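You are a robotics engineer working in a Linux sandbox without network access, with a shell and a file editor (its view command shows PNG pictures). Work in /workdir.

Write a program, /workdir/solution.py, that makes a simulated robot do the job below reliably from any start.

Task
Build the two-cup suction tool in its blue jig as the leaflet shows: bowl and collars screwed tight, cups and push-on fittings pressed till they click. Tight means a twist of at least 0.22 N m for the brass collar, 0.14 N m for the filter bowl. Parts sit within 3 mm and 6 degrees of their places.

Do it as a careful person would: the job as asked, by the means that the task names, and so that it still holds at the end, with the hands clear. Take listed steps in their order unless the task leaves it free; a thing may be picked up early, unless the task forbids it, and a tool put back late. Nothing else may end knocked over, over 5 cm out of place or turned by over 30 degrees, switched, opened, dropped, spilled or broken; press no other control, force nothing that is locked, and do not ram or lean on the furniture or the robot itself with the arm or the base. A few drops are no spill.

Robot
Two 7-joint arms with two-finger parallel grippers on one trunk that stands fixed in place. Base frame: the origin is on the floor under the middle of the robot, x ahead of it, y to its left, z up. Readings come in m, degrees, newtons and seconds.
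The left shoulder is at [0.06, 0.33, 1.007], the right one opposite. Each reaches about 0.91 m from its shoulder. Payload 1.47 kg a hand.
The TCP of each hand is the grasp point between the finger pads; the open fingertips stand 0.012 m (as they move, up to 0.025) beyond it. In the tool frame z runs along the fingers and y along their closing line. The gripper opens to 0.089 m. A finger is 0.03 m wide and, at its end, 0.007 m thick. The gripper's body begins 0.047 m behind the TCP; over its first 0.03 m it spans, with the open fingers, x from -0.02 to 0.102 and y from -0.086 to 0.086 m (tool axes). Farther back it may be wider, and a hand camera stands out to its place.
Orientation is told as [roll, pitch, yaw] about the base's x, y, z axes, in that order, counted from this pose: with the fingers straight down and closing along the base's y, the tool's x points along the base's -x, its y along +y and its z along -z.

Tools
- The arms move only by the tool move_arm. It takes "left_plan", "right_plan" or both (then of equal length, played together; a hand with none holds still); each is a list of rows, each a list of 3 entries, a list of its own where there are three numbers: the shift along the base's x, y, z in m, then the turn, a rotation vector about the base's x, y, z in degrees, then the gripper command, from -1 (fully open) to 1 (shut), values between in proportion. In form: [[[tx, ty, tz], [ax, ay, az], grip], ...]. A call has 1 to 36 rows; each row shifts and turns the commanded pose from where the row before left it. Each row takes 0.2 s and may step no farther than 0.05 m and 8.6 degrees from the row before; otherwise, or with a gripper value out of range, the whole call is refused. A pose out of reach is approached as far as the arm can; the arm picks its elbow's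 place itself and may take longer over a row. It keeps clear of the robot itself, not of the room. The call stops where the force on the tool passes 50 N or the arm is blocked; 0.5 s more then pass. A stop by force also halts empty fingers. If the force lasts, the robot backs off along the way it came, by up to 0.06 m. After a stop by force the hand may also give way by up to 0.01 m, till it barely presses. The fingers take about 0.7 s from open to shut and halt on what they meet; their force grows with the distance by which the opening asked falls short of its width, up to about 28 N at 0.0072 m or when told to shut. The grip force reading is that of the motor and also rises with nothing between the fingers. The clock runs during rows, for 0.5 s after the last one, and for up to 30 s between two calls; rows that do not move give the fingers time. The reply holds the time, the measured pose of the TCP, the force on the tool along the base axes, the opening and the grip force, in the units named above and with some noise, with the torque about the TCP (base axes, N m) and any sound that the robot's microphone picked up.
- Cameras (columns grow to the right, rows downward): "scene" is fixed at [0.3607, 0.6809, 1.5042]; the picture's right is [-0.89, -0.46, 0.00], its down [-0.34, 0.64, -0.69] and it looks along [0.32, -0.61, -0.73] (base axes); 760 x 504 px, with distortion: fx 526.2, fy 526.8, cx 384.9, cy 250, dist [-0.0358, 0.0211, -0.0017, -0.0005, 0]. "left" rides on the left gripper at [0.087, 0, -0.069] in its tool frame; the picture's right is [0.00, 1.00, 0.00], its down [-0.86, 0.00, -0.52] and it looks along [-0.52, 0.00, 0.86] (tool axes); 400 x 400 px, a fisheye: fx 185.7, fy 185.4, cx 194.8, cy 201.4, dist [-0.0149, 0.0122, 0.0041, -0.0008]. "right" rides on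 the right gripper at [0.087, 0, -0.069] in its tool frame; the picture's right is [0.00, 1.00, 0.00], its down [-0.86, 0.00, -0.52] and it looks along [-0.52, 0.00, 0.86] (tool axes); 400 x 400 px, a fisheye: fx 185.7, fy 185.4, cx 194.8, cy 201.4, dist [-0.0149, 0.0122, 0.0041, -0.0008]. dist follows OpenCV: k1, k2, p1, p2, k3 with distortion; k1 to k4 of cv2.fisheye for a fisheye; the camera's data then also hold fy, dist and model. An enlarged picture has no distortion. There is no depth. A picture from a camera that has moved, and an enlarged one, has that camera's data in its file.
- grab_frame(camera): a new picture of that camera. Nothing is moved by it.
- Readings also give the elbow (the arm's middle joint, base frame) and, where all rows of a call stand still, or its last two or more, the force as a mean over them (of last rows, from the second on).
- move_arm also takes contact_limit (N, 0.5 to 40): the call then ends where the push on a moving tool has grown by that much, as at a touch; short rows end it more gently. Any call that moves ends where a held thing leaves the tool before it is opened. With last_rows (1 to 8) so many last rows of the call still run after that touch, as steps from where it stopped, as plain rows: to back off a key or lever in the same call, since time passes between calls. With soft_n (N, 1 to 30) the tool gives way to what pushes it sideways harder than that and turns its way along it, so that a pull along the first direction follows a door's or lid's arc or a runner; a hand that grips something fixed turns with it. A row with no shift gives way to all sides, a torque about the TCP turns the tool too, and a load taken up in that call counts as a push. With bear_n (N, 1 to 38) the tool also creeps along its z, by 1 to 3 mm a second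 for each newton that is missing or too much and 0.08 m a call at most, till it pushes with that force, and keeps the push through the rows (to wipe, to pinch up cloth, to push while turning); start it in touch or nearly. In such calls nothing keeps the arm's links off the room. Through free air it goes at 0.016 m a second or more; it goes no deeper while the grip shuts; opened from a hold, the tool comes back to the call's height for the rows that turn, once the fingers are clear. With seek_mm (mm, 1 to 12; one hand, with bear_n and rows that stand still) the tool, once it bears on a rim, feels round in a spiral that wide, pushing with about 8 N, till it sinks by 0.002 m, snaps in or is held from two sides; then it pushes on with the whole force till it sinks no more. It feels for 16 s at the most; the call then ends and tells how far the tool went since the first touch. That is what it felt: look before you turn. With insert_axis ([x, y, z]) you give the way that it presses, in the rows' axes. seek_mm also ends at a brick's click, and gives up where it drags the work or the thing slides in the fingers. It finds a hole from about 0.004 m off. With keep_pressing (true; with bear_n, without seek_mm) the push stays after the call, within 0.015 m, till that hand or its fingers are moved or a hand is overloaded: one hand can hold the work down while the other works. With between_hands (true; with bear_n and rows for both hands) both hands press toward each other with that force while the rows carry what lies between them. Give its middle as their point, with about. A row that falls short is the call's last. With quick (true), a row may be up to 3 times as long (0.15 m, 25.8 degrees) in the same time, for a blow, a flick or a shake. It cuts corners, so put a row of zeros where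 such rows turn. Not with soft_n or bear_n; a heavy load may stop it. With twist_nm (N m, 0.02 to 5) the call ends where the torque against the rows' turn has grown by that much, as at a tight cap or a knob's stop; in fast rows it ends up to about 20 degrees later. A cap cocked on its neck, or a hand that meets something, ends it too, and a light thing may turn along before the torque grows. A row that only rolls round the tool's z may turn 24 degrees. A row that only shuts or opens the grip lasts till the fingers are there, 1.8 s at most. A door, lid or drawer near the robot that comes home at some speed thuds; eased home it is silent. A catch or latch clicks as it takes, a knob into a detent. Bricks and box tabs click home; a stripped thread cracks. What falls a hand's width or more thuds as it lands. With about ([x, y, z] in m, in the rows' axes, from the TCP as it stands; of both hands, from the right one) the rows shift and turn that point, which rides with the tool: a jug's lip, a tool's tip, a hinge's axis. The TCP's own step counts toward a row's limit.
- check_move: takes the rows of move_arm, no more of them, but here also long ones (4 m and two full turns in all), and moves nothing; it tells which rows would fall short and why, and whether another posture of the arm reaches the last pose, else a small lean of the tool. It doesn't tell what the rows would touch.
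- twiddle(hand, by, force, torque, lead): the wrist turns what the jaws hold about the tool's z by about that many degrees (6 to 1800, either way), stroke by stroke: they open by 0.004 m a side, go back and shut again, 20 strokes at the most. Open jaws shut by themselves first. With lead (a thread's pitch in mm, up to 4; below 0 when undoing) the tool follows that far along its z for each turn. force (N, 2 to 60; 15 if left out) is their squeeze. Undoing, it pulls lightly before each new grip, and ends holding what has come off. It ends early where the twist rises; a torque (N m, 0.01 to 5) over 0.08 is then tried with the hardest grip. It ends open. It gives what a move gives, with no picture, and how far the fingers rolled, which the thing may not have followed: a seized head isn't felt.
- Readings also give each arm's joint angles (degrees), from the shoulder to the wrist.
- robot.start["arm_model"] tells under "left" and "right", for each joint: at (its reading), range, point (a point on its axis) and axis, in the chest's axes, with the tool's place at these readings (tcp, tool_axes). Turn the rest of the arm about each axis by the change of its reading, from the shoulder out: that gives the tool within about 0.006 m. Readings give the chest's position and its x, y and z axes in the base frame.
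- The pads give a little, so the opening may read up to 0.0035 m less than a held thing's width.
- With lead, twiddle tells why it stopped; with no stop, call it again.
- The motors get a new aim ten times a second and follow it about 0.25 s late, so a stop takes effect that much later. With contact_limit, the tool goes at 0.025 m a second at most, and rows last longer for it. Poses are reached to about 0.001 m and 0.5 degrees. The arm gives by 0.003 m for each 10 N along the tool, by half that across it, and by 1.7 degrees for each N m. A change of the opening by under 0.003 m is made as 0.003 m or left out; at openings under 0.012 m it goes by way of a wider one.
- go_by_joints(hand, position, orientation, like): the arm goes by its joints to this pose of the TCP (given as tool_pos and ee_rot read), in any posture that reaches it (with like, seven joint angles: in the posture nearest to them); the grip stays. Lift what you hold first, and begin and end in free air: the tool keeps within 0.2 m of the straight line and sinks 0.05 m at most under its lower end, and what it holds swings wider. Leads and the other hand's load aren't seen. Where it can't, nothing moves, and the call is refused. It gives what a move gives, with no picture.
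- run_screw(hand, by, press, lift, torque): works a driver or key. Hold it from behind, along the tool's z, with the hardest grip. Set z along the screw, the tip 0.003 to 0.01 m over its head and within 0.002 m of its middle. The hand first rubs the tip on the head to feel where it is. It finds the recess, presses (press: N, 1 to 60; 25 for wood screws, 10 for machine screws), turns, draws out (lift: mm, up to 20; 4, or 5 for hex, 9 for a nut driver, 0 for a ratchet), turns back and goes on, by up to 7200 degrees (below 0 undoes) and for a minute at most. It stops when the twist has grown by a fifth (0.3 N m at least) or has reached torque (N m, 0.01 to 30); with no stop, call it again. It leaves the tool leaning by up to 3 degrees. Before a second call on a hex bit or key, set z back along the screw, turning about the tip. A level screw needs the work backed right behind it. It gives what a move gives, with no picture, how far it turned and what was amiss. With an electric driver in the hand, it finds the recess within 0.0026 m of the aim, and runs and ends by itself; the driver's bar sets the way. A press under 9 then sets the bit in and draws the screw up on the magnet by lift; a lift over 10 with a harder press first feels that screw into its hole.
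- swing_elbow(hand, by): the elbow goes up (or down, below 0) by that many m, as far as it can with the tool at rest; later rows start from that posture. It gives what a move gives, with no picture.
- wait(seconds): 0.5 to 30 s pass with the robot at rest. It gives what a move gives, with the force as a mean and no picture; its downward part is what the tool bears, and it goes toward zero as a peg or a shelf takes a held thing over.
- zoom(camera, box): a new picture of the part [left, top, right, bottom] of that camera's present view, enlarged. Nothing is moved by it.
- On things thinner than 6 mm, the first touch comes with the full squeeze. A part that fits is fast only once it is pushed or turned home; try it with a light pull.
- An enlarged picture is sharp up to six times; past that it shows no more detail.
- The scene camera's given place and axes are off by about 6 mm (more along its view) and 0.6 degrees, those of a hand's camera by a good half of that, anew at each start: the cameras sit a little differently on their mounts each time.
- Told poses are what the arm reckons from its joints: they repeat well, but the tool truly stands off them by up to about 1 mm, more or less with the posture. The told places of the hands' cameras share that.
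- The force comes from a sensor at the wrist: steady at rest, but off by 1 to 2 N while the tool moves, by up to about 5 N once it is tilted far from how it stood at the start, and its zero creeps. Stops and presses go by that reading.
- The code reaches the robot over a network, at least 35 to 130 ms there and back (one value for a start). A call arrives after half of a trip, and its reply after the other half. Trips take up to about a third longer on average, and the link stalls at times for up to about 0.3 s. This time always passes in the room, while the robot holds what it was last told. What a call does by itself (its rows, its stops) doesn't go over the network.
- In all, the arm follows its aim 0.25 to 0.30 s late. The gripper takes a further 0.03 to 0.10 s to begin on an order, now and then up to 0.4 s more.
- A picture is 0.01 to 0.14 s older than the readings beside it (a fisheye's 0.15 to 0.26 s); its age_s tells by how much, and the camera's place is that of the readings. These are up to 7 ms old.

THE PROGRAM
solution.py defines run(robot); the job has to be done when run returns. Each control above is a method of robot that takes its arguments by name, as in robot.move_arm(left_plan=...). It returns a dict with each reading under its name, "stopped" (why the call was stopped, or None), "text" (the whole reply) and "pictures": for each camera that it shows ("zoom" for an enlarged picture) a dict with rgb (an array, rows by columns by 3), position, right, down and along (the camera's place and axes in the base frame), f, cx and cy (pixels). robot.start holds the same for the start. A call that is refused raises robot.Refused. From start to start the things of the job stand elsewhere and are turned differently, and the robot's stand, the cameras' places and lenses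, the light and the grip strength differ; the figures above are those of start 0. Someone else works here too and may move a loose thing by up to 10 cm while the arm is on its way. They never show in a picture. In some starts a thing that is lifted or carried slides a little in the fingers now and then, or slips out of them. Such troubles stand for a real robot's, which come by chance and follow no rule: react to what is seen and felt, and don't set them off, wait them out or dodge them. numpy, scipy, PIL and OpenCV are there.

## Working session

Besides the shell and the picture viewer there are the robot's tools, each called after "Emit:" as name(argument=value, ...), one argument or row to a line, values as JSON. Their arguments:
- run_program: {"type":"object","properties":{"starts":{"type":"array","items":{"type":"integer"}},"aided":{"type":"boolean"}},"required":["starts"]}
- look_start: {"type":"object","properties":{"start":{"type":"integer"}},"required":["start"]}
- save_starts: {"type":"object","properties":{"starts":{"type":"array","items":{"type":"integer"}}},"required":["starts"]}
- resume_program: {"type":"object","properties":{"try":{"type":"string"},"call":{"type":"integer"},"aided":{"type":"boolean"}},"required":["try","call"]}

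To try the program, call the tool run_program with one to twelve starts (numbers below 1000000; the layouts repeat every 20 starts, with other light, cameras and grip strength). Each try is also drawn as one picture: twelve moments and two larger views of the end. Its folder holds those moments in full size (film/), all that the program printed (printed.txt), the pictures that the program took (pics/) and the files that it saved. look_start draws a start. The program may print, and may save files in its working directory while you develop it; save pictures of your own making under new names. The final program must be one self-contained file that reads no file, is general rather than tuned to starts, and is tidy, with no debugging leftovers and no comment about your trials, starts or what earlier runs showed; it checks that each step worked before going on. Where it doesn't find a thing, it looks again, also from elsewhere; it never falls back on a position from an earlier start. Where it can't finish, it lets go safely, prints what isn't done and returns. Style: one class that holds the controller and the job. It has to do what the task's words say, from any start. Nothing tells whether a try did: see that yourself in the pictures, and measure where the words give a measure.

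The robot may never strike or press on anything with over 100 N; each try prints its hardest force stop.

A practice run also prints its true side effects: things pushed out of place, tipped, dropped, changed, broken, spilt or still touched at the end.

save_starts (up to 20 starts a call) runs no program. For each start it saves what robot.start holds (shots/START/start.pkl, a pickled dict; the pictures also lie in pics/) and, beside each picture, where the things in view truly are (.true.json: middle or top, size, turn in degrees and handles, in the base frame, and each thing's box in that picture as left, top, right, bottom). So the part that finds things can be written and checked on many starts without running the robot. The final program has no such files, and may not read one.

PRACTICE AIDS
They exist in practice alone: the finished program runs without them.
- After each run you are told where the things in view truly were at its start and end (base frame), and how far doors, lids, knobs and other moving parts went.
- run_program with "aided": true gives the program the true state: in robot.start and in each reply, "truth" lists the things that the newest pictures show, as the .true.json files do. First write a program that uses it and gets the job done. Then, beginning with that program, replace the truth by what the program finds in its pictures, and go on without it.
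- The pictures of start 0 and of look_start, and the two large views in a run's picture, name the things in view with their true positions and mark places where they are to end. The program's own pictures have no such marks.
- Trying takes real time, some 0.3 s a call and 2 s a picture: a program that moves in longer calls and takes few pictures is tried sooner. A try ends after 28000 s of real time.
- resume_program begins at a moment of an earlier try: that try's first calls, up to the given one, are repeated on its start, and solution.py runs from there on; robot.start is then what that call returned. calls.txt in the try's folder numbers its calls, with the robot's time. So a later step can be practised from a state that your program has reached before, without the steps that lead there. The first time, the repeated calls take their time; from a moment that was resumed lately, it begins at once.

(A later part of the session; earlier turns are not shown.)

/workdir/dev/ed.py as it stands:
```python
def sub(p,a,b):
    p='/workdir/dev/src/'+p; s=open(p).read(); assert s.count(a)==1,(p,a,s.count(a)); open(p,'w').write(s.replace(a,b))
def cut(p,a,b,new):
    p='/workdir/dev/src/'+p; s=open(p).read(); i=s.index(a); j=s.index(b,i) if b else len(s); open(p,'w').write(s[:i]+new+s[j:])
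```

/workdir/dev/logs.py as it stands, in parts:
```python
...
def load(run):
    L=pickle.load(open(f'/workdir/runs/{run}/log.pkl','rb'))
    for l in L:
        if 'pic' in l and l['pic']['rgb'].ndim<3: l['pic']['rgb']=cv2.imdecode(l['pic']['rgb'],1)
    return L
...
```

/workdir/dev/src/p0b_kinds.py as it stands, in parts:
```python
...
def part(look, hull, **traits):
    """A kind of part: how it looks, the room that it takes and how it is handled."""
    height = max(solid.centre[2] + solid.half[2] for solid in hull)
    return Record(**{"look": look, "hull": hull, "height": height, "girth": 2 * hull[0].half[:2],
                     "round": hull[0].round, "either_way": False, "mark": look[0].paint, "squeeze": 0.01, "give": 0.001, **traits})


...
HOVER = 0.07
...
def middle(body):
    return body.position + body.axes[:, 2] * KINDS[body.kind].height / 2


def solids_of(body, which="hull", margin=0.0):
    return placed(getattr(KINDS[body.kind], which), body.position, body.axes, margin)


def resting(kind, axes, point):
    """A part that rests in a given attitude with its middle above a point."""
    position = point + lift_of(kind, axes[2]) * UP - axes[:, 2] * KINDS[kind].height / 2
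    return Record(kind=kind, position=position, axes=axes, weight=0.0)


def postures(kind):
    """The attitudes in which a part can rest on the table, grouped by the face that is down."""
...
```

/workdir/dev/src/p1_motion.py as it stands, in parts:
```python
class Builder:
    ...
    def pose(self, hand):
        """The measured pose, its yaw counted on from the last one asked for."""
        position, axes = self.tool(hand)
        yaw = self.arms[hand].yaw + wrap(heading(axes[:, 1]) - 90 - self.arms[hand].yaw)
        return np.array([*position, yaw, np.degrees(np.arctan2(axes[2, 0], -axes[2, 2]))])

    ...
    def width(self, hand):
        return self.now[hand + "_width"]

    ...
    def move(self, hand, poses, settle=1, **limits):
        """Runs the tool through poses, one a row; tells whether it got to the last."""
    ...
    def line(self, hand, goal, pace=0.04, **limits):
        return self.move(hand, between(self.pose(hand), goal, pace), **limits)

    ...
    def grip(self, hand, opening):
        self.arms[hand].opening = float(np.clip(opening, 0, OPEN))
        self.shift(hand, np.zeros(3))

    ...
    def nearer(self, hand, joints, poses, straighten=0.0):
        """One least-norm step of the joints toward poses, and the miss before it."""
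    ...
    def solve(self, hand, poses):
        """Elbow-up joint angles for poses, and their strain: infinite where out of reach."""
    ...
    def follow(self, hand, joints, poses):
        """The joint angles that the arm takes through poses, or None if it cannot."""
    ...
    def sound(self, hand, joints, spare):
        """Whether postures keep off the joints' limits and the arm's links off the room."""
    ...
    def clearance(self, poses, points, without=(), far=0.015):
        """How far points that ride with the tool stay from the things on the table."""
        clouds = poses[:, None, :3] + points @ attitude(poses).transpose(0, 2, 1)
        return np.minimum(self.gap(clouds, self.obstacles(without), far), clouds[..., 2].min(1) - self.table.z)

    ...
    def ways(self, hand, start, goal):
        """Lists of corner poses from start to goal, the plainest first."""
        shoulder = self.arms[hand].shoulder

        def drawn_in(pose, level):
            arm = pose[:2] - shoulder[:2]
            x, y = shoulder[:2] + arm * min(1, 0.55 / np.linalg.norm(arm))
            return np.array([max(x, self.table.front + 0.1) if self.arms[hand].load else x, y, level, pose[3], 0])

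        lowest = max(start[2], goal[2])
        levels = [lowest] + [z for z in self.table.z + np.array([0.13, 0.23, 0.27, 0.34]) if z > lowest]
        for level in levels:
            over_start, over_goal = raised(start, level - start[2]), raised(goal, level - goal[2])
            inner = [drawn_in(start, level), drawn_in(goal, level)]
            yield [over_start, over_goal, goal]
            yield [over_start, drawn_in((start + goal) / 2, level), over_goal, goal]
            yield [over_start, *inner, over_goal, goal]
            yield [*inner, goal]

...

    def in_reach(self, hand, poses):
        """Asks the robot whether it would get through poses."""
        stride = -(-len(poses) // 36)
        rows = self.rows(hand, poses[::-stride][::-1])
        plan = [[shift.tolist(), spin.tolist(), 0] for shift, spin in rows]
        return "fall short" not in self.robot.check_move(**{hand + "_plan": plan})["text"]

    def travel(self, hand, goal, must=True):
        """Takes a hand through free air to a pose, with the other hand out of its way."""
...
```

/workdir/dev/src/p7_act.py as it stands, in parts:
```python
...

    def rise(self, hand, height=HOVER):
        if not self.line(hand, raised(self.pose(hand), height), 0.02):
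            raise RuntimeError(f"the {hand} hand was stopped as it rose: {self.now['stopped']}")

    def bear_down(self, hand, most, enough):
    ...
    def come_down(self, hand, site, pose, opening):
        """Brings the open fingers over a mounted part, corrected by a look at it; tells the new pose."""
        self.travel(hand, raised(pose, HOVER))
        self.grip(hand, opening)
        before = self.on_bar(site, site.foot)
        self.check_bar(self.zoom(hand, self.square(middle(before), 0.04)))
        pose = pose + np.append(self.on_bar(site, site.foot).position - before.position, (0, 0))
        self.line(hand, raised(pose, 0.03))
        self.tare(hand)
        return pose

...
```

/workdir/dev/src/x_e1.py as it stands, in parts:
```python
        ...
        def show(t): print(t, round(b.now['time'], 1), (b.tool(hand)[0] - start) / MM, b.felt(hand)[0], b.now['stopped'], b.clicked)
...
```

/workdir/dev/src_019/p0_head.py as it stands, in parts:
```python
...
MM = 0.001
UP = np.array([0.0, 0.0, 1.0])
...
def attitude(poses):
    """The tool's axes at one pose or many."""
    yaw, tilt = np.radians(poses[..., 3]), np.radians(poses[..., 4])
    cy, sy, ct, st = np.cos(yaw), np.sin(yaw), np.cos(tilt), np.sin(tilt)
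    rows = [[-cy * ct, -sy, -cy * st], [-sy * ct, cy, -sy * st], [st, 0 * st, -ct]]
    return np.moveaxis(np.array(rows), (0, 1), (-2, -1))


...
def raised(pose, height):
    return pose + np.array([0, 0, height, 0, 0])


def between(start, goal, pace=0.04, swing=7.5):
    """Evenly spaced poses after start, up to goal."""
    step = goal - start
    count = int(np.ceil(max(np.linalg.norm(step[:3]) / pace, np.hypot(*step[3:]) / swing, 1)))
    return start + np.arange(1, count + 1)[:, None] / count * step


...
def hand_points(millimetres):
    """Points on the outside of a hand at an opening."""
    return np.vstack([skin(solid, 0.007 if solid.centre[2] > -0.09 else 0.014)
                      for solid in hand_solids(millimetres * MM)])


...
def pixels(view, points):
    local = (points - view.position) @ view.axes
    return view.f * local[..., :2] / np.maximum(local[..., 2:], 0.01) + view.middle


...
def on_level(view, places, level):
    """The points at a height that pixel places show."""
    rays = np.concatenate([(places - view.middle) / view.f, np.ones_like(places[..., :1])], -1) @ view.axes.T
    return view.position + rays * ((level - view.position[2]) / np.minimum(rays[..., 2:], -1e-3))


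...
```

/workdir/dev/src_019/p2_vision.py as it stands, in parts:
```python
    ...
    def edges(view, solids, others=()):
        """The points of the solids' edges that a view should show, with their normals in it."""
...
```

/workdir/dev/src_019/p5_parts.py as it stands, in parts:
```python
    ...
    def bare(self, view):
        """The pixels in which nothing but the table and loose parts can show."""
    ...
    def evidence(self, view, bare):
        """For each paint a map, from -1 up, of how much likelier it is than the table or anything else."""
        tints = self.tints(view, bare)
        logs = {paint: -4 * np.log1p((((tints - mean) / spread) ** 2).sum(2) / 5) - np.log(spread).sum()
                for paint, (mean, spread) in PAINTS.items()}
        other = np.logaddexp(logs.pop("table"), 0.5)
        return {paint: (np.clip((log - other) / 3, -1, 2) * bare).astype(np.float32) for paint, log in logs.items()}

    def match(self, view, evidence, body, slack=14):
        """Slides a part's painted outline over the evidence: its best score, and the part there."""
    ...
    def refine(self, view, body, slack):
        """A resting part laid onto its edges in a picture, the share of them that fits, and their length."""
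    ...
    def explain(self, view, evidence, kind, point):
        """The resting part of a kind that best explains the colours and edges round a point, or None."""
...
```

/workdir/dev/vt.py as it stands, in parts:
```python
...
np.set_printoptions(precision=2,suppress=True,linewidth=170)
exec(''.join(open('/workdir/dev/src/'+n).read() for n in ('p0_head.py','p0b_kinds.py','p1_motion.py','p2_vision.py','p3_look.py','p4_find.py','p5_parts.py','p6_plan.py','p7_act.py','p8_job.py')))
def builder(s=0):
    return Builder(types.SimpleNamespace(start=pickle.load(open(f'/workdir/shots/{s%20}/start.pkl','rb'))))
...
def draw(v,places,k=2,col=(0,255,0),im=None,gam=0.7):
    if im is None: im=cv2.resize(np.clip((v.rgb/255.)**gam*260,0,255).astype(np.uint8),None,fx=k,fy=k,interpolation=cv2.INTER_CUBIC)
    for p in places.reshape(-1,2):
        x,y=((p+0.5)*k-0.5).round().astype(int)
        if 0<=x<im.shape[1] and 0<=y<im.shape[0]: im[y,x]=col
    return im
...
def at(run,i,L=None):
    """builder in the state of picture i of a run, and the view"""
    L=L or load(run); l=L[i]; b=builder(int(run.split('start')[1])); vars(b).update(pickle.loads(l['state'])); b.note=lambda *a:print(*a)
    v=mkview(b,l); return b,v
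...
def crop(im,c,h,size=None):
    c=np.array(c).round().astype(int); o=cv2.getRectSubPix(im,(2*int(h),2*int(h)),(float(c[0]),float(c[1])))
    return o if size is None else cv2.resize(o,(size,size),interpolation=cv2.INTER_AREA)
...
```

```bash
cd /workdir/dev/src; sed -n '95,189p' p0b_kinds.py; sed -n 1,25p p1_motion.py; cat ../t16.py; cat ../t11.py
```

```text
    "black": ((-0.8, 0.00, -0.01), (0.3, 0.03, 0.017)),
    "dark": ((-0.72, -0.02, -0.02), (0.25, 0.035, 0.02)),
    "steel": ((0.15, -0.01, -0.01), (0.4, 0.03, 0.016)),
    "clear": ((0.00, -0.08, 0.02), (0.18, 0.033, 0.015)),
    "white": ((0.25, 0.055, 0.008), (0.28, 0.025, 0.012)),
    "cream": ((0.00, 0.29, 0.075), (0.35, 0.06, 0.02)),
    "brass": ((0.00, 0.68, 0.16), (0.45, 0.17, 0.04)),
    "orange": ((-0.46, 0.82, 0.06), (0.16, 0.15, 0.035)),
    "yellow": ((-0.18, 1.28, 0.45), (0.22, 0.3, 0.13)),
    "red": ((-0.57, 0.82, -0.36), (0.25, 0.17, 0.08)),
    "green": ((-0.52, -0.18, 0.47), (0.3, 0.09, 0.15)),
    "blue": ((-0.25, -0.70, 0.00), (0.3, 0.17, 0.045)),
}


def middle(body):
    return body.position + body.axes[:, 2] * KINDS[body.kind].height / 2


def solids_of(body, which="hull", margin=0.0):
    return placed(getattr(KINDS[body.kind], which), body.position, body.axes, margin)


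def resting(kind, axes, point):
    """A part that rests in a given attitude with its middle above a point."""
    position = point + lift_of(kind, axes[2]) * UP - axes[:, 2] * KINDS[kind].height / 2
    return Record(kind=kind, position=position, axes=axes, weight=0.0)


def postures(kind):
    """The attitudes in which a part can rest on the table, grouped by the face that is down."""
    known = KINDS[kind]
    ends = [np.eye(3)] if known.either_way else [np.eye(3), turn([180, 0, 0])]
    sides = [turn([90, 0, 0])] if known.round else [turn([90, 0, 0]), turn([0, 90, 0])]
    half, whole = ([turn([0, 0, yaw]) for yaw in range(0, span, 15)] for span in (180, 360))
    return ([[spin @ end for spin in (half[:1] if known.round else half)] for end in ends]
            + [[spin @ side for spin in (half if known.either_way else whole)] for side in sides])


def lift_of(kind, normal):
    """The height of a resting part's middle, when a direction in its own axes points up."""
    known = KINDS[kind]
    return np.abs(normal) @ [*known.girth, known.height] / 2


def upright(body):
    return body.axes[2, 2] > 0.9 or (KINDS[body.kind].either_way and body.axes[2, 2] < -0.9)


def in_hand(body, position, axes):
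    """A body in the axes of a tool whose fingers have centred it."""
    held = Record(kind=body.kind, position=(body.position - position) @ axes, axes=axes.T @ body.axes)
    held.position[1] -= middle(held)[1]
    return held


def in_room(held, position, axes):
    return Record(kind=held.kind, position=position + axes @ held.position, axes=axes @ held.axes)


def setting(held, normal, points, yaws):
    """The poses at which a held part rests on points, a direction in its own axes pointing up."""
    up = held.axes @ normal
    poses = np.zeros((len(yaws), 5))
    poses[:, 3], poses[:, 4] = yaws, np.degrees(np.arctan2(up[0], -up[2]))
    poses[:, :3] = points + lift_of(held.kind, normal) * UP - attitude(poses) @ middle(held)
    return poses


def pinch(body, yaw, tilt, tipping=False, offset=(0, 0)):
    """How the hand takes a resting part from a side: to carry it as it is, or to tip it over.

    The pads reach as far over the part as keeps them off its support, before and after. Where
    there is no room for that, they stand off by an offset: ahead and up.
    """
    block = solids_of(body)[0]
    pose, side = np.array([0, 0, 0, yaw, tilt], float), np.sign(tilt) or 1
    ahead, across, _ = attitude(pose * (1, 1, 1, 1, 0)).T
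    standing = block.round and abs(body.axes[2, 2]) > 0.5
    length, width = (2 * (block.half[0] if standing else np.abs(way @ block.axes) @ block.half) for way in (ahead, across))
    if abs(across @ body.axes[:, 2]) > 0.5:
        block.centre, width = middle(body), KINDS[body.kind].height
    height = 2 * np.abs(block.axes[2]) @ block.half
    sine, cosine, tip = abs(np.sin(np.radians(tilt))), np.cos(np.radians(tilt)), fingertip(width)
    if tipping:
        forward, low = length / 2 - max(0.0025, length - 0.036) - PAD * cosine, max(0.0015, height - 0.034)
    else:
        forward = PAD * (cosine - 1 + abs(tilt) / 45)
        low = max(0.002, height - 0.02) if standing or not block.round else 0.002
    forward, low = forward + offset[0], low + offset[1] * min(height / 0.03, 1)
    pose[:3] = block.centre + side * (forward - tip * sine) * ahead + (low - height / 2 + PAD * sine + tip * cosine) * UP
    return Record(pose=pose, width=width, tipping=tipping, offset=offset, held=in_hand(body, pose[:3], attitude(pose)),
                  normal=(-side * ahead if tipping else UP) @ body.axes)




class Builder:
    """Drives both arms and their cameras through the job."""

    def __init__(self, robot):
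        self.robot = robot
        self.now = robot.start
        self.clicked = False
        self.last_seen = None
        self.errand = None
        self.shunned = []
        self.arms = {hand: self.describe_arm(hand) for hand in HANDS}
        self.table = Record(z=0.74, front=0.3, sides=(-0.54, 0.8))
        self.jig = None
        self.leaflet = None
        self.loose = []
        self.early = []
        self.steps = leaflet_steps()

    # ---- arms: readings and plain moves

    def describe_arm(self, hand):
        model, chest = self.robot.start["arm_model"][hand], np.array(self.now["chest position"])
        axes = np.array(model["axis"], float)
from vt import *
for run in ('019_start7','019_start11','019_start14'):
    L=load(run); l=L[-1]; b,v=at(run,len(L)-1,L); h=l['hand']; P=b.pose(h); q=np.radians(l['q']); goal=b.arms[h].rest
    if '11' in run: goal=np.array([0.498,-0.189,0.84,120,-45])
    else: b.arms[h].load=None
    pts=b.outline(h); print(run)
    for c in b.ways(h,P,goal):
        legs=[(a,z) for a,z in zip([P]+c,c) if np.abs(a-z).max()>1e-4]
        poses=np.vstack([np.vstack([between(a,z),z]) for a,z in legs]); j=q[None]; why='ok'
        for k,p in enumerate(poses):
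            j0=j
            for _ in range(6):
                j,miss=b.nearer(h,j,p[None])
                if miss[0]<0.003: break
            if miss[0]>0.003: why='miss';break
            if np.abs(j-j0).max()>0.7: why='jump';break
            if not b.sound(h,j,0.04)[0]: why='unsound';break
        print(' ',round(min(b.clearance(between(a,z,0.015,6),pts).min() for a,z in legs),3),why,k,len(poses),p,np.degrees(j[0]).round())
from vt import *
def fmt(m,t): return f' | {m.hand[0]} {m.pose[:2].round(2)} {m.pose[3]:.0f}/{m.pose[4]:.0f}{"*" if any(m.offset) else ""} > {m.goal.pose[:2].round(2)} {m.goal.pose[3]:.0f}/{m.goal.pose[4]:.0f} c{m.cost:.1f} {time.time()-t:.0f}s'
for s in map(int,sys.argv[1:]):
    b=world(s); n=0; t=time.time(); B=b.barred()
    print('== start',s,b.jig.position,round(time.time()-t))
    for part in B:
        site=[x for ss in b.steps for x in ss if x.kind==part.kind][0]; t=time.time(); m=b.relocation(part,site)
        print(s,'EARLY',part.kind,middle(part)[:2],fmt(m,t) if m else 'none')
        if m: b.loose=[p for p in b.loose if p is not part]+[m.goal.result]; n+=1
    for sites in b.steps:
        for site in sites:
            P=sorted([p for p in b.loose if p.kind==site.kind],key=lambda p:-p.position[1]); part=P[0]; out=f'{s} '+site.kind.ljust(8)+str(middle(part)[:2])
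            for k in range(5):
                t=time.time(); m=b.next_move(part,site)
                if m is None: out+=' NONE'; b.loose=[p for p in b.loose if p is not part]; break
                out+=fmt(m,t); n+=1
                b.loose=[p for p in b.loose if p is not part]
                if hasattr(m.goal,'result'): part=m.goal.result; b.loose.append(part)
                else: out+=f' d{m.goal.drop*1000:.0f}'; break
            else: out+=' LOOP'
            site.foot=site.rest
            if site.twist: o=b.stroke(site); out+=' || NOSTROKE' if not o else f' || {o.hand[0]} {o.poses[0,3]:.0f}..{o.poses[-1,3]:.0f}/{o.poses[0,4]:.0f}'
            if site.click: o=b.push(site); out+=' || NOPUSH' if not o else f' || {o.hand[0]} {o.pose[3]:.0f}/{o.pose[4]:.0f} c{o.cost:.1f}'
            site.foot=site.seat; print(out)
    print(s,'MOVES',n)
```

```bash
cd /workdir/runs; ls; grep -E "TROUBLE|SLID|MISFIND|STOP|HUNT|move" 026_start0/notes.txt | cut -c1-200 | head -50
```

```text
002_start0
003_start2
004_start0
005_start0
006_start0
007_start0
008_start0
009_start0
010_start0
011_start0
012_start0
013_start1
013_start12
013_start2
014_start0
014_start2
015_start2
016_start0
016_start1
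016_start12
016_start15
016_start17
016_start3
016_start4
016_start6
016_start8
016_start9
017_start0
017_start3
017_start9
018_start0
019_start10
019_start11
019_start13
019_start14
019_start16
019_start18
019_start19
019_start5
019_start7
020_start18
021_start18
022_start14
023_start5
024_start5
025_start5
026_start0
026_start1
026_start11
026_start12
026_start14
026_start15
026_start3
026_start4
026_start6
026_start7
026_start8
026_start9
027_start15
68 102 move right silencer [  0.77   -0.061   0.77  195.835  15.   ] [  0.491  -0.179   0.77  200.     15.   ] 8.936
68 102 TROUBLE the right arm has no clear way
68 102 move right silencer [  0.77   -0.061   0.77  195.835  15.   ] [  0.491  -0.179   0.77  200.     15.   ] 11.436
68 102 TROUBLE the right arm has no clear way
68 102 move right silencer [  0.77   -0.061   0.77  195.835  15.   ] [  0.491  -0.179   0.77  200.     15.   ] 13.936
68 102 TROUBLE the right arm has no clear way
68 102 move left filter [  0.705   0.413   0.775 165.      0.   ] [  0.68    0.149   0.85  135.      0.   ] 0.189
80 128 STOP stopped in row 4 (left hand): the held thing left the tool; the commanded pose is now the measured one
80 130 TROUBLE the left arm was stopped on its way: stopped in row 4 (left hand): the held thing left the tool; the commanded pose is now the measured one
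80 130 HUNT filter [0.695 0.413 0.908]
83 132 HUNTED [([0.802, 0.43, 0.749], 90)]
83 132 move left filter [  0.786   0.429   0.77  191.11   45.   ] [  0.502  -0.077   0.771 220.    -45.   ] 1.294
94 154 SLID 28 [-2.4  0.7 -0. ] -179
99 163 move left filter [  0.487  -0.091   0.775 264.96    0.   ] [  0.68    0.149   0.85  270.      0.   ] 0.128
126 195 move left bowl [  0.572  -0.129   0.77  211.51   45.   ] [  0.495  -0.081   0.776 220.    -45.   ] 1.849
142 222 move left bowl [  0.486  -0.089   0.788 265.071   0.   ] [  0.68    0.151   0.861 270.      0.   ] 0.029
209 357 move left sensor [  0.542   0.382   0.771  28.955 -30.   ] [ 0.495 -0.163  0.768 60.    60.   ] 3.945
225 386 move left sensor [  0.486  -0.18    0.782 210.014  10.   ] [  0.68    0.091   0.851 210.     10.   ] 0.138
273 444 move left ejector [ 0.53   0.014  0.769 44.968 45.   ] [  0.489   0.03    0.77  100.    -45.   ] 2.378
289 474 move left ejector [ 0.487  0.048  0.774 99.816 10.   ] [ 0.681  0.033  0.84  90.018 10.   ] 0.399
336 527 move right silencer [  0.77   -0.061   0.77  195.835  15.   ] [  0.536  -0.042   0.77  200.     15.   ] 9.532
339 535 TROUBLE the right arm has no clear way
339 535 move right silencer [  0.77   -0.061   0.77  195.835  15.   ] [  0.536  -0.042   0.77  200.     15.   ] 12.032
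339 535 TROUBLE the right arm has no clear way
339 535 move right silencer [  0.77   -0.061   0.77  195.835  15.   ] [  0.536  -0.042   0.77  200.     15.   ] 14.532
339 535 TROUBLE the right arm has no clear way
339 535 move right silencer [  0.77   -0.061   0.77  195.835  15.   ] [  0.536  -0.042   0.77  200.     15.   ] 17.032
339 535 TROUBLE the right arm has no clear way
339 535 move right silencer [  0.77   -0.061   0.77  195.835  15.   ] [  0.536  -0.042   0.77  200.     15.   ] 19.532
339 535 TROUBLE the right arm has no clear way
339 535 move right silencer [  0.77   -0.061   0.77  195.835  15.   ] [  0.536  -0.042   0.77  200.     15.   ] 22.032
339 535 TROUBLE the right arm has no clear way
    return self.transfer(move, site)
    if not self.pick(move):
    self.travel(hand, raised(move.pose, HOVER))
```

```bash
cd /workdir/dev; sed -n 84,94p src/p0b_kinds.py; cat > t25.py <<'E'
from vt import *
run='026_start0'
S=pickle.load(open(f'/workdir/runs/{run}/states.pkl','rb'))
b=builder(0); vars(b).update(pickle.loads(S[339])); b.note=print
h='right'; P=b.arms[h].rest.copy(); q=b.solve(h,P[None])[0][0]
goal=raised(np.array([0.77,-0.061,0.77,195.835,15.]),HOVER)
for w in (0.089,0.034):
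  pts=hand_points(round(w/MM))
  print('ends',b.clearance(np.array([P,goal]),pts))
  for c in b.ways(h,P,goal):
        legs=[(a,z) for a,z in zip([P]+c,c) if np.abs(a-z).max()>1e-4]
        poses=np.vstack([np.vstack([between(a,z),z]) for a,z in legs]); j=q[None]; why='ok'
        for k,p in enumerate(poses):
            j0=j
            for _ in range(6):
                j,miss=b.nearer(h,j,p[None])
                if miss[0]<0.003: break
            if miss[0]>0.003: why='miss';break
            if np.abs(j-j0).max()>0.7: why='jump';break
            if not b.sound(h,j,0.04)[0]: why='unsound';break
        print(' ',[round(b.clearance(between(a,z,0.015,6),pts).min(),4) for a,z in legs],why,k,len(poses),p,np.degrees(j[0]).round())
E
OMP_NUM_THREADS=1 python3 t25.py; grep -n -B1 -A3 "no clear way" ../runs/026_start4/notes.txt | cut -c1-220
```

```text
                         for angle in np.arange(count) * 360 / count]
HOVER = 0.07
PAD = 0.0155
BENCH = 0.64
BAR_TOP = 0.066
HUES = np.array([[1 / 3, 1 / 3, 1 / 3], [1, 0, -1], [-0.5, 1, -0.5]]).T

# Each paint's brightness, red against blue and green against both, as logarithms of its ratio
# to the table's colour: their middles, then their spreads.
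PAINTS = {
    "table": ((-0.04, 0.00, 0.00), (0.13, 0.022, 0.013)),
ends [0.01 0.01]
  [np.float64(0.015), np.float64(0.015)] miss 12 22 [  0.74  -0.08   1.08 194.7   13.93] [ 20.  62.  10.   8. -11.  96.   6.]
  [np.float64(0.015), np.float64(0.015), np.float64(0.015)] miss 13 23 [  0.74  -0.08   1.08 194.7   12.86] [17. 49. 10. 30. -9. 86.  8.]
  [np.float64(0.015), np.float64(0.015), np.float64(0.015)] unsound 13 24 [  0.7   -0.09   1.08 195.84  10.  ] [ 16.  47.  15.  32. -13.  91.   8.]
  [np.float64(0.015), np.float64(0.0034)] ok 18 19 [  0.77  -0.06   0.84 195.84  15.  ] [ 15.  59.  12.  54. -15.  53.  11.]
ends [0.01 0.01]
  [np.float64(0.015), np.float64(0.015)] miss 12 22 [  0.74  -0.08   1.08 194.7   13.93] [ 20.  62.  10.   8. -11.  96.   6.]
  [np.float64(0.015), np.float64(0.015), np.float64(0.015)] miss 13 23 [  0.74  -0.08   1.08 194.7   12.86] [17. 49. 10. 30. -9. 86.  8.]
  [np.float64(0.015), np.float64(0.015), np.float64(0.015)] unsound 13 24 [  0.7   -0.09   1.08 195.84  10.  ] [ 16.  47.  15.  32. -13.  91.   8.]
  [np.float64(0.015), np.float64(0.015)] ok 18 19 [  0.77  -0.06   0.84 195.84  15.  ] [ 15.  59.  12.  54. -15.  53.  11.]
44-184 310 move right sensor [  0.781  -0.05    0.77  170.79   20.   ] [  0.56    0.053   0.77  240.     20.   ] 9.392
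45:195 334 TROUBLE the right arm has no clear way
46:195 334 TROUBLE the right arm has no clear way
47:195 334 TROUBLE the right arm has no clear way
48-198 342 load sensor [ 1.775 -0.083  0.388  0.     0.099  0.   ] 0.776
49-198 342 inhand 36 [ 0.1  0.4 -0.4] 0
50-203 350 advance sensor 13
--
182-517 812 move left sleeve [  0.777   0.138   0.775 120.     20.   ] [  0.678   0.169   0.881 120.     20.   ] 0.762
183:519 818 TROUBLE the left arm has no clear way
184-519 818 advance sleeve 6
185-519 818 move left sleeve [  0.777   0.137   0.774 315.    -15.   ] [  0.679   0.168   0.88  300.    -15.   ] 1.001
186-530 837 load sleeve [-0.165 -0.852  0.27   0.    -0.077  0.   ] 0.711
```

```bash
cd /workdir/dev; python3 - <<'E'
from ed import *
cut('p1_motion.py','''        lowest = max(start[2], goal[2])
''','''    def in_reach(''','''        def above(pose, level, backward):
            way = -attitude(pose)[:, 2] if backward else UP
            return pose + np.append(way * max(level - pose[2], 0) / way[2], (0, 0))

        levels = self.table.z + np.array([0.13, 0.17, 0.2, 0.23, 0.27, 0.34])
        levels = [max(start[2], goal[2]), *levels[levels > min(start[2], goal[2])]]
        for backward, level in product((False, True), levels):
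            over_start, over_goal = above(start, level, backward), above(goal, level, backward)
            inner = [drawn_in(start, over_start[2]), drawn_in(goal, over_goal[2])]
            yield [over_start, over_goal, goal]
            yield [over_start, drawn_in((start + goal) / 2, max(over_start[2], over_goal[2])), over_goal, goal]
            yield [over_start, *inner, over_goal, goal]
            yield [*inner, goal]

    def routes(self, hand, joints, start, goal, points):
        """The clear ways from start to goal as rows of poses; last those that are tight or swivel the elbow."""
        margin, awkward = min(0.012, self.clearance(np.array([start, goal]), points).min() - MM), []
        for corners in self.ways(hand, start, goal):
            legs = [(a, b) for a, b in zip([start] + corners, corners) if np.abs(a - b).max() > 1e-4]
            legs = legs or [(start, goal)]
            poses = np.vstack([np.vstack([between(a, b), b]) for a, b in legs])
            room = min(self.clearance(between(a, b, 0.015, 6), points).min() for a, b in legs)
            path = self.follow(hand, joints, poses) if room >= min(margin, 0.005) else None
            if path is not None and room >= margin and abs(path[-1, 2]) < 0.9:
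                yield poses
            elif path is not None:
                awkward.append((room, poses))
        yield from (poses for _, poses in sorted(awkward, key=lambda way: -way[0]))

''')
sub('p7_act.py','''        self.travel(hand, raised(move.pose, HOVER))
        self.grip(hand, move.opening)
        part.weight''','''        self.hover(hand, move.pose, move.opening)
        part.weight''')
sub('p7_act.py','''        self.travel(hand, raised(pose, HOVER))
        self.grip(hand, opening)
''','''        self.hover(hand, pose, opening)
''')
sub('p7_act.py','''    def rise(self, hand, height=HOVER):
        if not self.line(hand, raised(self.pose(hand), height), 0.02):
            raise RuntimeError(f"the {hand} hand was stopped as it rose: {self.now['stopped']}")
''','''    def hover(self, hand, pose, opening):
        """Brings an empty hand above a pose, its fingers at an opening."""
        narrower = opening < self.width(hand)
        if narrower:
            self.grip(hand, opening)
        self.travel(hand, raised(pose, HOVER))
        if not narrower:
            self.grip(hand, opening)

    def rise(self, hand, height=HOVER):
        """Lifts a hand straight up; an empty one goes on when the fingers only leave what they touched."""
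        goal = raised(self.pose(hand), height)
        while not self.line(hand, goal, 0.02):
            if self.arms[hand].load is not None or "left the tool" not in self.now["stopped"]:
                raise RuntimeError(f"the {hand} hand was stopped as it rose: {self.now['stopped']}")
''')
E
cat > t25.py <<'E'
from vt import *
run='026_start0'
S=pickle.load(open(f'/workdir/runs/{run}/states.pkl','rb'))
b=builder(0); vars(b).update(pickle.loads(S[339])); b.note=print
h='right'; P=b.arms[h].rest.copy(); q=b.solve(h,P[None])[0][0]
goal=raised(np.array([0.77,-0.061,0.77,195.835,15.]),HOVER)
for w in (0.089,0.034):
  pts=hand_points(round(w/MM)); t=time.time()
  for r in b.routes(h,q,P,goal,pts): print(len(r), round(time.time()-t,2), r[-6]); 
run='026_start4'
L=load(run); i=[k for k,l in enumerate(L) if l['call']<=195][-1]; print([ (l['call'],l['tag']) for l in L[i-1:i+3]])
E
OMP_NUM_THREADS=1 python3 t25.py | tail -32; sed -n 44,52p ../runs/026_start4/notes.txt | cut -c1-200;  grep -E "^(19[3-9]|51[7-9]|52[0-2])" ../runs/026_start4/calls.txt | cut -c1-200
```

```text
20 0.16 [  0.74  -0.08   0.93 194.85  13.12]
21 0.18 [  0.74  -0.07   0.91 195.84  12.5 ]
19 0.2 [  0.77  -0.06   0.94 195.84  15.  ]
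21 0.22 [  0.77  -0.06   0.94 195.84  15.  ]
22 0.24 [  0.77  -0.06   0.94 195.84  15.  ]
19 0.44 [  0.67  -0.1    0.96 195.84   7.5 ]
21 0.46 [  0.73  -0.07   0.98 195.84  15.  ]
23 0.48 [  0.73  -0.07   0.98 195.84  15.  ]
23 0.5 [  0.73  -0.07   0.98 195.84  15.  ]
19 0.51 [  0.67  -0.1    0.96 195.84   7.5 ]
17 0.53 [  0.7   -0.11   0.9  193.57  12.86]
20 0.55 [  0.72  -0.1    0.92 194.08  11.67]
18 0.58 [  0.72  -0.09   0.92 194.7   13.93]
20 0.6 [  0.73  -0.09   0.93 194.85  13.12]
20 0.61 [  0.72  -0.08   0.91 195.84  12.  ]
19 0.64 [  0.74  -0.07   0.94 195.84  15.  ]
20 0.65 [  0.74  -0.07   0.94 195.84  15.  ]
21 0.67 [  0.74  -0.07   0.94 195.84  15.  ]
19 0.69 [  0.74  -0.07   0.97 195.84  15.  ]
21 0.71 [  0.74  -0.07   0.97 195.84  15.  ]
21 0.73 [  0.74  -0.07   0.97 195.84  15.  ]
20 0.75 [  0.73  -0.07   0.98 195.84  15.  ]
21 0.77 [  0.73  -0.07   0.98 195.84  15.  ]
22 0.79 [  0.73  -0.07   0.98 195.84  15.  ]
21 0.82 [  0.73  -0.07   0.98 195.84  15.  ]
23 0.84 [  0.73  -0.07   0.98 195.84  15.  ]
23 0.85 [  0.73  -0.07   0.98 195.84  15.  ]
19 0.87 [  0.67  -0.1    0.96 195.84   7.5 ]
18 0.87 [  0.66  -0.1    0.94 195.84   6.43]
18 0.87 [  0.66  -0.1    0.94 195.84   6.43]
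20 0.87 [  0.7   -0.09   0.87 195.84  10.  ]
[(184, 'inspect'), (191, 'pick'), (198, 'put_down'), (211, 'pick')]
184 310 move right sensor [  0.781  -0.05    0.77  170.79   20.   ] [  0.56    0.053   0.77  240.     20.   ] 9.392
195 334 TROUBLE the right arm has no clear way
195 334 TROUBLE the right arm has no clear way
195 334 TROUBLE the right arm has no clear way
198 342 load sensor [ 1.775 -0.083  0.388  0.     0.099  0.   ] 0.776
198 342 inhand 36 [ 0.1  0.4 -0.4] 0
203 350 advance sensor 13
203 350 move left sensor [  0.55    0.048   0.77  210.394  45.   ] [  0.5     0.066   0.771 220.    -45.   ] 2.626
219 380 load sensor [-0.476 -0.116  1.035  0.    -0.082  0.   ] 0.834
193 330.6 s move_arm
194 331.8 s move_arm
195 333.5 s move_arm
196 336.2 s check_move
197 341.9 s move_arm
198 342.0 s zoom
199 343.1 s move_arm
517 812.3 s zoom
518 813.1 s check_move
519 817.8 s move_arm
520 818.3 s check_move
521 825.4 s move_arm
522 826.4 s move_arm
```

```bash
cd /workdir/dev; cat t15.py; cat > t26.py <<'E'
from vt import *
ims=[]
for run,idx in (('026_start6',(46,47,48)),('026_start11',(47,48,49)),('026_start14',(46,47)),('026_start1',(11,)),('026_start3',(21,))):
    L=load(run)
    for i in idx:
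        b,v=at(run,i,L); bare=b.bare(v)
        far = on_level(v, np.argwhere(bare).mean(0)[::-1], b.table.z) - v.position
        v.scale = v.f * MM / (far @ v.axes[:, 2]); ev=b.evidence(v,bare)
        T=[t for t in v.log['truth'] if 'ejector' in t['name']]
        if not T: print(run,i,'none'); continue
        t=T[0]; c=np.array(t['centre']); print(run,i,L[i]['tag'],c,t['tilt'],t['yaw'],round(v.scale,2))
        for group in postures('ejector'):
            pt=c*(1,1,0)+b.table.z*UP
            ms=[b.match(v,ev,resting('ejector',ax,pt)) for ax in group]; k=np.argmax([m[0] for m in ms])
            for slack in (1.5,6):
                body,share,length=b.refine(v,ms[k][2],slack); sc,fill,_=b.match(v,ev,body,0)
                print('   ',body.axes[2].round(1),round(ms[k][0]),round(sc),round(fill,2),round(share,2),round(length),'merit',round(sc+5*length*(share-0.7)),((middle(body)-c)/MM).round(1))
        best=b.explain(v,ev,'ejector',pt); e=b.edges(v,solids_of(best,'look'))
        im=draw(v,pixels(v,e.points)); ims.append(crop(im,pixels(v,c)*2,2*v.scale*45,300))
show(ims,5)
E
OMP_NUM_THREADS=1 python3 t26.py
```

```text
from vt import *
ims=[]
for run,ids in (('019_start10',(31,32,33)),('019_start13',(-1,)),('019_start16',(42,46,47,48)),('019_start5',(103,))):
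    L=load(run)
    for i in ids:
        b,v=at(run,i,L); b.take_in(v); im=None
        for p in b.loose:
            if p.weight: im=draw(v,pixels(v,b.edges(v,solids_of(p,'look')).points),k=1,im=im)
        ims.append(im if im is not None else v.rgb)
show(ims,3)/workdir/dev/t26.py:7: RuntimeWarning: Mean of empty slice.
  far = on_level(v, np.argwhere(bare).mean(0)[::-1], b.table.z) - v.position
numpy/_core/_methods.py:136: RuntimeWarning: invalid value encountered in divide
  ret = um.true_divide(
numpy/_core/fromnumeric.py:3860: RuntimeWarning: Mean of empty slice.
  return _methods._mean(a, axis=axis, dtype=dtype,
Traceback (most recent call last):
  File "/workdir/dev/t26.py", line 8, in <module>
    v.scale = v.f * MM / (far @ v.axes[:, 2]); ev=b.evidence(v,bare)
                                                  ~~~~~~~~~~^^^^^^^^
  File "<string>", line 990, in evidence
  File "<string>", line 982, in tints
ValueError: cannot convert float NaN to integer
```

View /workdir/dev/m.png

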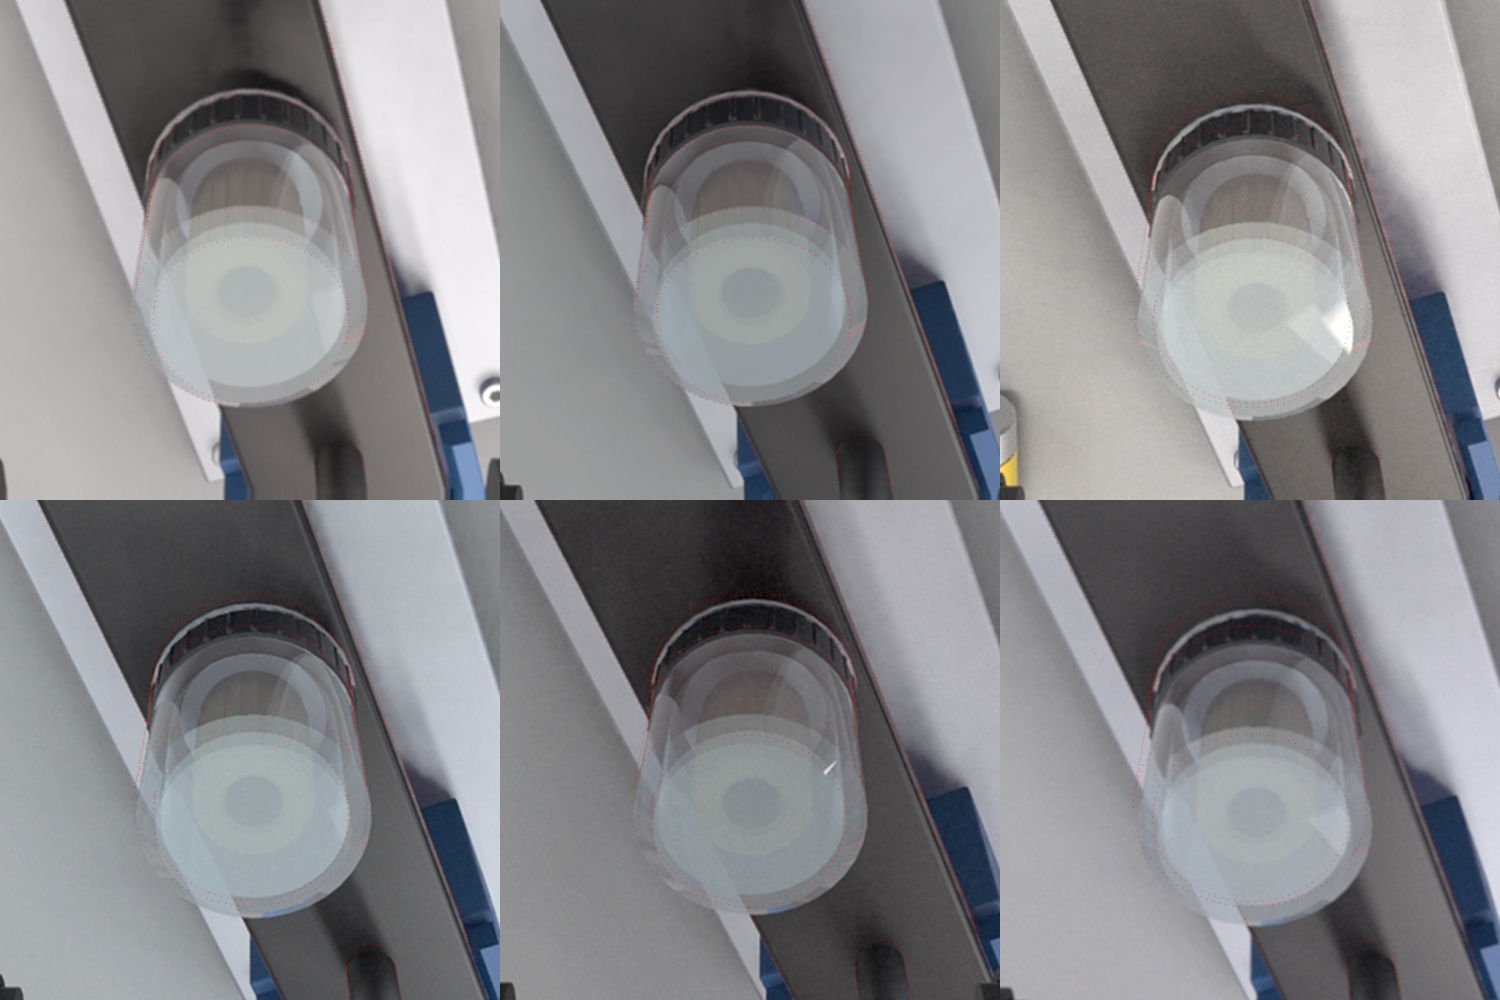

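```bash
cd /workdir/dev; sed -i 's/bare=b.bare(v)$/bare=b.bare(v)\n        if bare.mean()<0.08: continue/' t26.py; OMP_NUM_THREADS=1 python3 t26.py 2>&1 | tail -70
```

```text
026_start6 47 pick [0.44 0.1  0.76] 0 -40.0 2.41
    [0. 0. 1.] 1652 1700 1.06 0.96 278 merit 2066 [ 1.1 -0.6  0.5]
    [0. 0. 1.] 1652 1700 1.06 0.96 278 merit 2066 [ 1.1 -0.6  0.5]
    [ 0.  0. -1.] 1541 1370 0.77 0.43 224 merit 1073 [ 3.9 -4.5  0.5]
    [ 0.  0. -1.] 1541 1370 0.77 0.43 224 merit 1073 [ 3.9 -4.5  0.5]
    [0. 1. 0.] 1662 1791 1.03 0.94 238 merit 2079 [-2.3  2.3 -4. ]
    [0. 1. 0.] 1662 1791 1.03 0.94 238 merit 2079 [-2.3  2.3 -4. ]
    [-1.  0.  0.] 1298 1218 0.81 0.17 264 merit 518 [ 1.5 -0.9  2. ]
    [-1.  0.  0.] 1298 963 0.65 0.22 278 merit 289 [ 5.5 -7.3  2. ]
026_start6 48 pick [0.44 0.1  0.76] 0 -40.0 2.0
    [0. 0. 1.] 1589 1656 1.44 0.82 271 merit 1820 [ 1.4 -0.8  0.5]
    [0. 0. 1.] 1589 1656 1.44 0.82 271 merit 1820 [ 1.4 -0.8  0.5]
    [ 0.  0. -1.] 1449 1445 1.11 0.51 219 merit 1239 [ 0.6 -1.4  0.5]
    [ 0.  0. -1.] 1449 1445 1.11 0.51 219 merit 1239 [ 0.6 -1.4  0.5]
    [0. 1. 0.] 1509 1617 1.2 0.82 244 merit 1760 [ 5.  -3.6 -4. ]
    [0. 1. 0.] 1509 1617 1.2 0.82 244 merit 1760 [ 5.  -3.6 -4. ]
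    [-1.  0.  0.] 1007 1032 1.02 0.46 234 merit 755 [7.9 0.  2. ]
    [-1.  0.  0.] 1007 1030 1.02 0.52 232 merit 817 [ 7.9 -0.   2. ]
026_start11 47 put_down [ 0.55 -0.03  0.83] 0 -60.0 2.9
    [0. 0. 1.] 0 0 0.0 0.0 0 merit 0 [ 15.6  -3.3 -70.5]
    [0. 0. 1.] 0 0 0.0 0.0 0 merit 0 [ 15.6  -3.3 -70.5]
    [ 0.  0. -1.] 0 0 0.0 0.0 0 merit 0 [ -2.3 -19.5 -70.5]
    [ 0.  0. -1.] 0 0 0.0 0.0 0 merit 0 [ -2.3 -19.5 -70.5]
    [0. 1. 0.] 0 0 0.0 0.0 0 merit 0 [ -7.  -10.4 -75. ]
    [0. 1. 0.] 0 0 0.0 0.0 0 merit 0 [ -7.  -10.4 -75. ]
    [-1.  0.  0.] 0 0 0.0 0.0 0 merit 0 [  2.2   8.3 -69. ]
    [-1.  0.  0.] 0 0 0.0 0.0 0 merit 0 [  2.2   8.3 -69. ]
Traceback (most recent call last):
  File "/workdir/dev/t26.py", line 19, in <module>
    best=b.explain(v,ev,'ejector',pt); e=b.edges(v,solids_of(best,'look'))
                                                   ~~~~~~~~~^^^^^^^^^^^^^
  File "<string>", line 342, in solids_of
AttributeError: 'NoneType' object has no attribute 'kind'
```

```bash
cd /workdir/dev; sed -i "s/if bare.mean()<0.08: continue/if bare.mean()<0.08 or L[i]['tag'] not in ('pick','look_at'): continue/; s/(47,48,49)/(48,49,50)/; s/(46,47,48)/(47,48,49)/;s/(46,47))/(46,47,48))/" t26.py; OMP_NUM_THREADS=1 python3 t26.py 2>&1 | awk '/^026/{print;n=0;next} {n++; if(n==1||n==5) print}'
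```

```text
026_start6 47 pick [0.44 0.1  0.76] 0 -40.0 2.41
    [0. 0. 1.] 1652 1700 1.06 0.96 278 merit 2066 [ 1.1 -0.6  0.5]
    [0. 1. 0.] 1662 1791 1.03 0.94 238 merit 2079 [-2.3  2.3 -4. ]
026_start6 48 pick [0.44 0.1  0.76] 0 -40.0 2.0
    [0. 0. 1.] 1589 1656 1.44 0.82 271 merit 1820 [ 1.4 -0.8  0.5]
    [0. 1. 0.] 1509 1617 1.2 0.82 244 merit 1760 [ 5.  -3.6 -4. ]
026_start6 49 pick [0.44 0.1  0.76] 0 -40.0 2.41
    [0. 0. 1.] 1729 1769 1.1 0.96 278 merit 2125 [ 1.  -0.5  0.5]
    [0. 1. 0.] 1737 1884 1.08 0.94 239 merit 2174 [-2.4  2.4 -4. ]
026_start11 48 pick [ 0.55 -0.03  0.76] 0 -60.0 2.35
    [0. 0. 1.] 1954 1905 1.32 0.94 275 merit 2235 [ 0.8 -0.5  0.5]
    [0. 1. 0.] 1909 1989 1.26 0.92 237 merit 2253 [-1.5  3.4 -4. ]
026_start11 49 pick [ 0.55 -0.03  0.76] 0 -60.0 2.11
    [0. 0. 1.] 996 999 0.84 0.81 269 merit 1141 [ 0.9 -1.6  0.5]
    [0. 1. 0.] 951 1019 0.77 0.67 241 merit 988 [ 3.3 -5.5 -4. ]
026_start11 50 pick [ 0.55 -0.03  0.76] 0 -60.0 2.35
    [0. 0. 1.] 1902 1864 1.28 0.95 273 merit 2199 [ 1.  -0.4  0.5]
    [0. 1. 0.] 1891 1986 1.26 0.92 235 merit 2248 [-1.2  3.5 -4. ]
026_start14 46 pick [0.44 0.   0.76] 0 -100.0 2.8
    [0. 0. 1.] 1634 1656 1.12 0.95 276 merit 2006 [1.1 0.  0.5]
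    [0. 1. 0.] 1662 1759 1.11 0.95 233 merit 2045 [ 0.3 -4.4 -4. ]
026_start14 47 pick [0.44 0.   0.76] 0 -100.0 2.62
    [0. 0. 1.] 579 624 0.55 0.9 273 merit 896 [1.  0.  0.5]
    [0. 1. 0.] 525 590 0.45 0.69 246 merit 577 [ 2.   4.5 -4. ]
026_start14 48 pick [0.44 0.   0.76] 0 -100.0 2.8
    [0. 0. 1.] 1658 1719 1.21 0.95 279 merit 2073 [ 1.  -0.   0.5]
    [0. 1. 0.] 1687 1784 1.12 0.95 236 merit 2075 [ 0.3 -4.5 -4. ]
026_start1 11 look_at [0.53 0.3  0.75] 90 -67.0 0.85
    [0. 0. 1.] 1764 1787 1.1 0.59 359 merit 1594 [-0.5  2.6  4.5]
    [0. 1. 0.] 2084 2120 1.28 0.82 266 merit 2287 [ 1.2 -1.5  0. ]
026_start3 21 look_at [ 0.65 -0.15  0.75] 90 -108.0 0.76
    [0. 0. 1.] 1660 1656 1.14 0.66 378 merit 1573 [1.9 4.3 4.5]
    [0. 1. 0.] 1931 1933 1.26 0.9 290 merit 2220 [ 0.3 -0.1  0. ]
```

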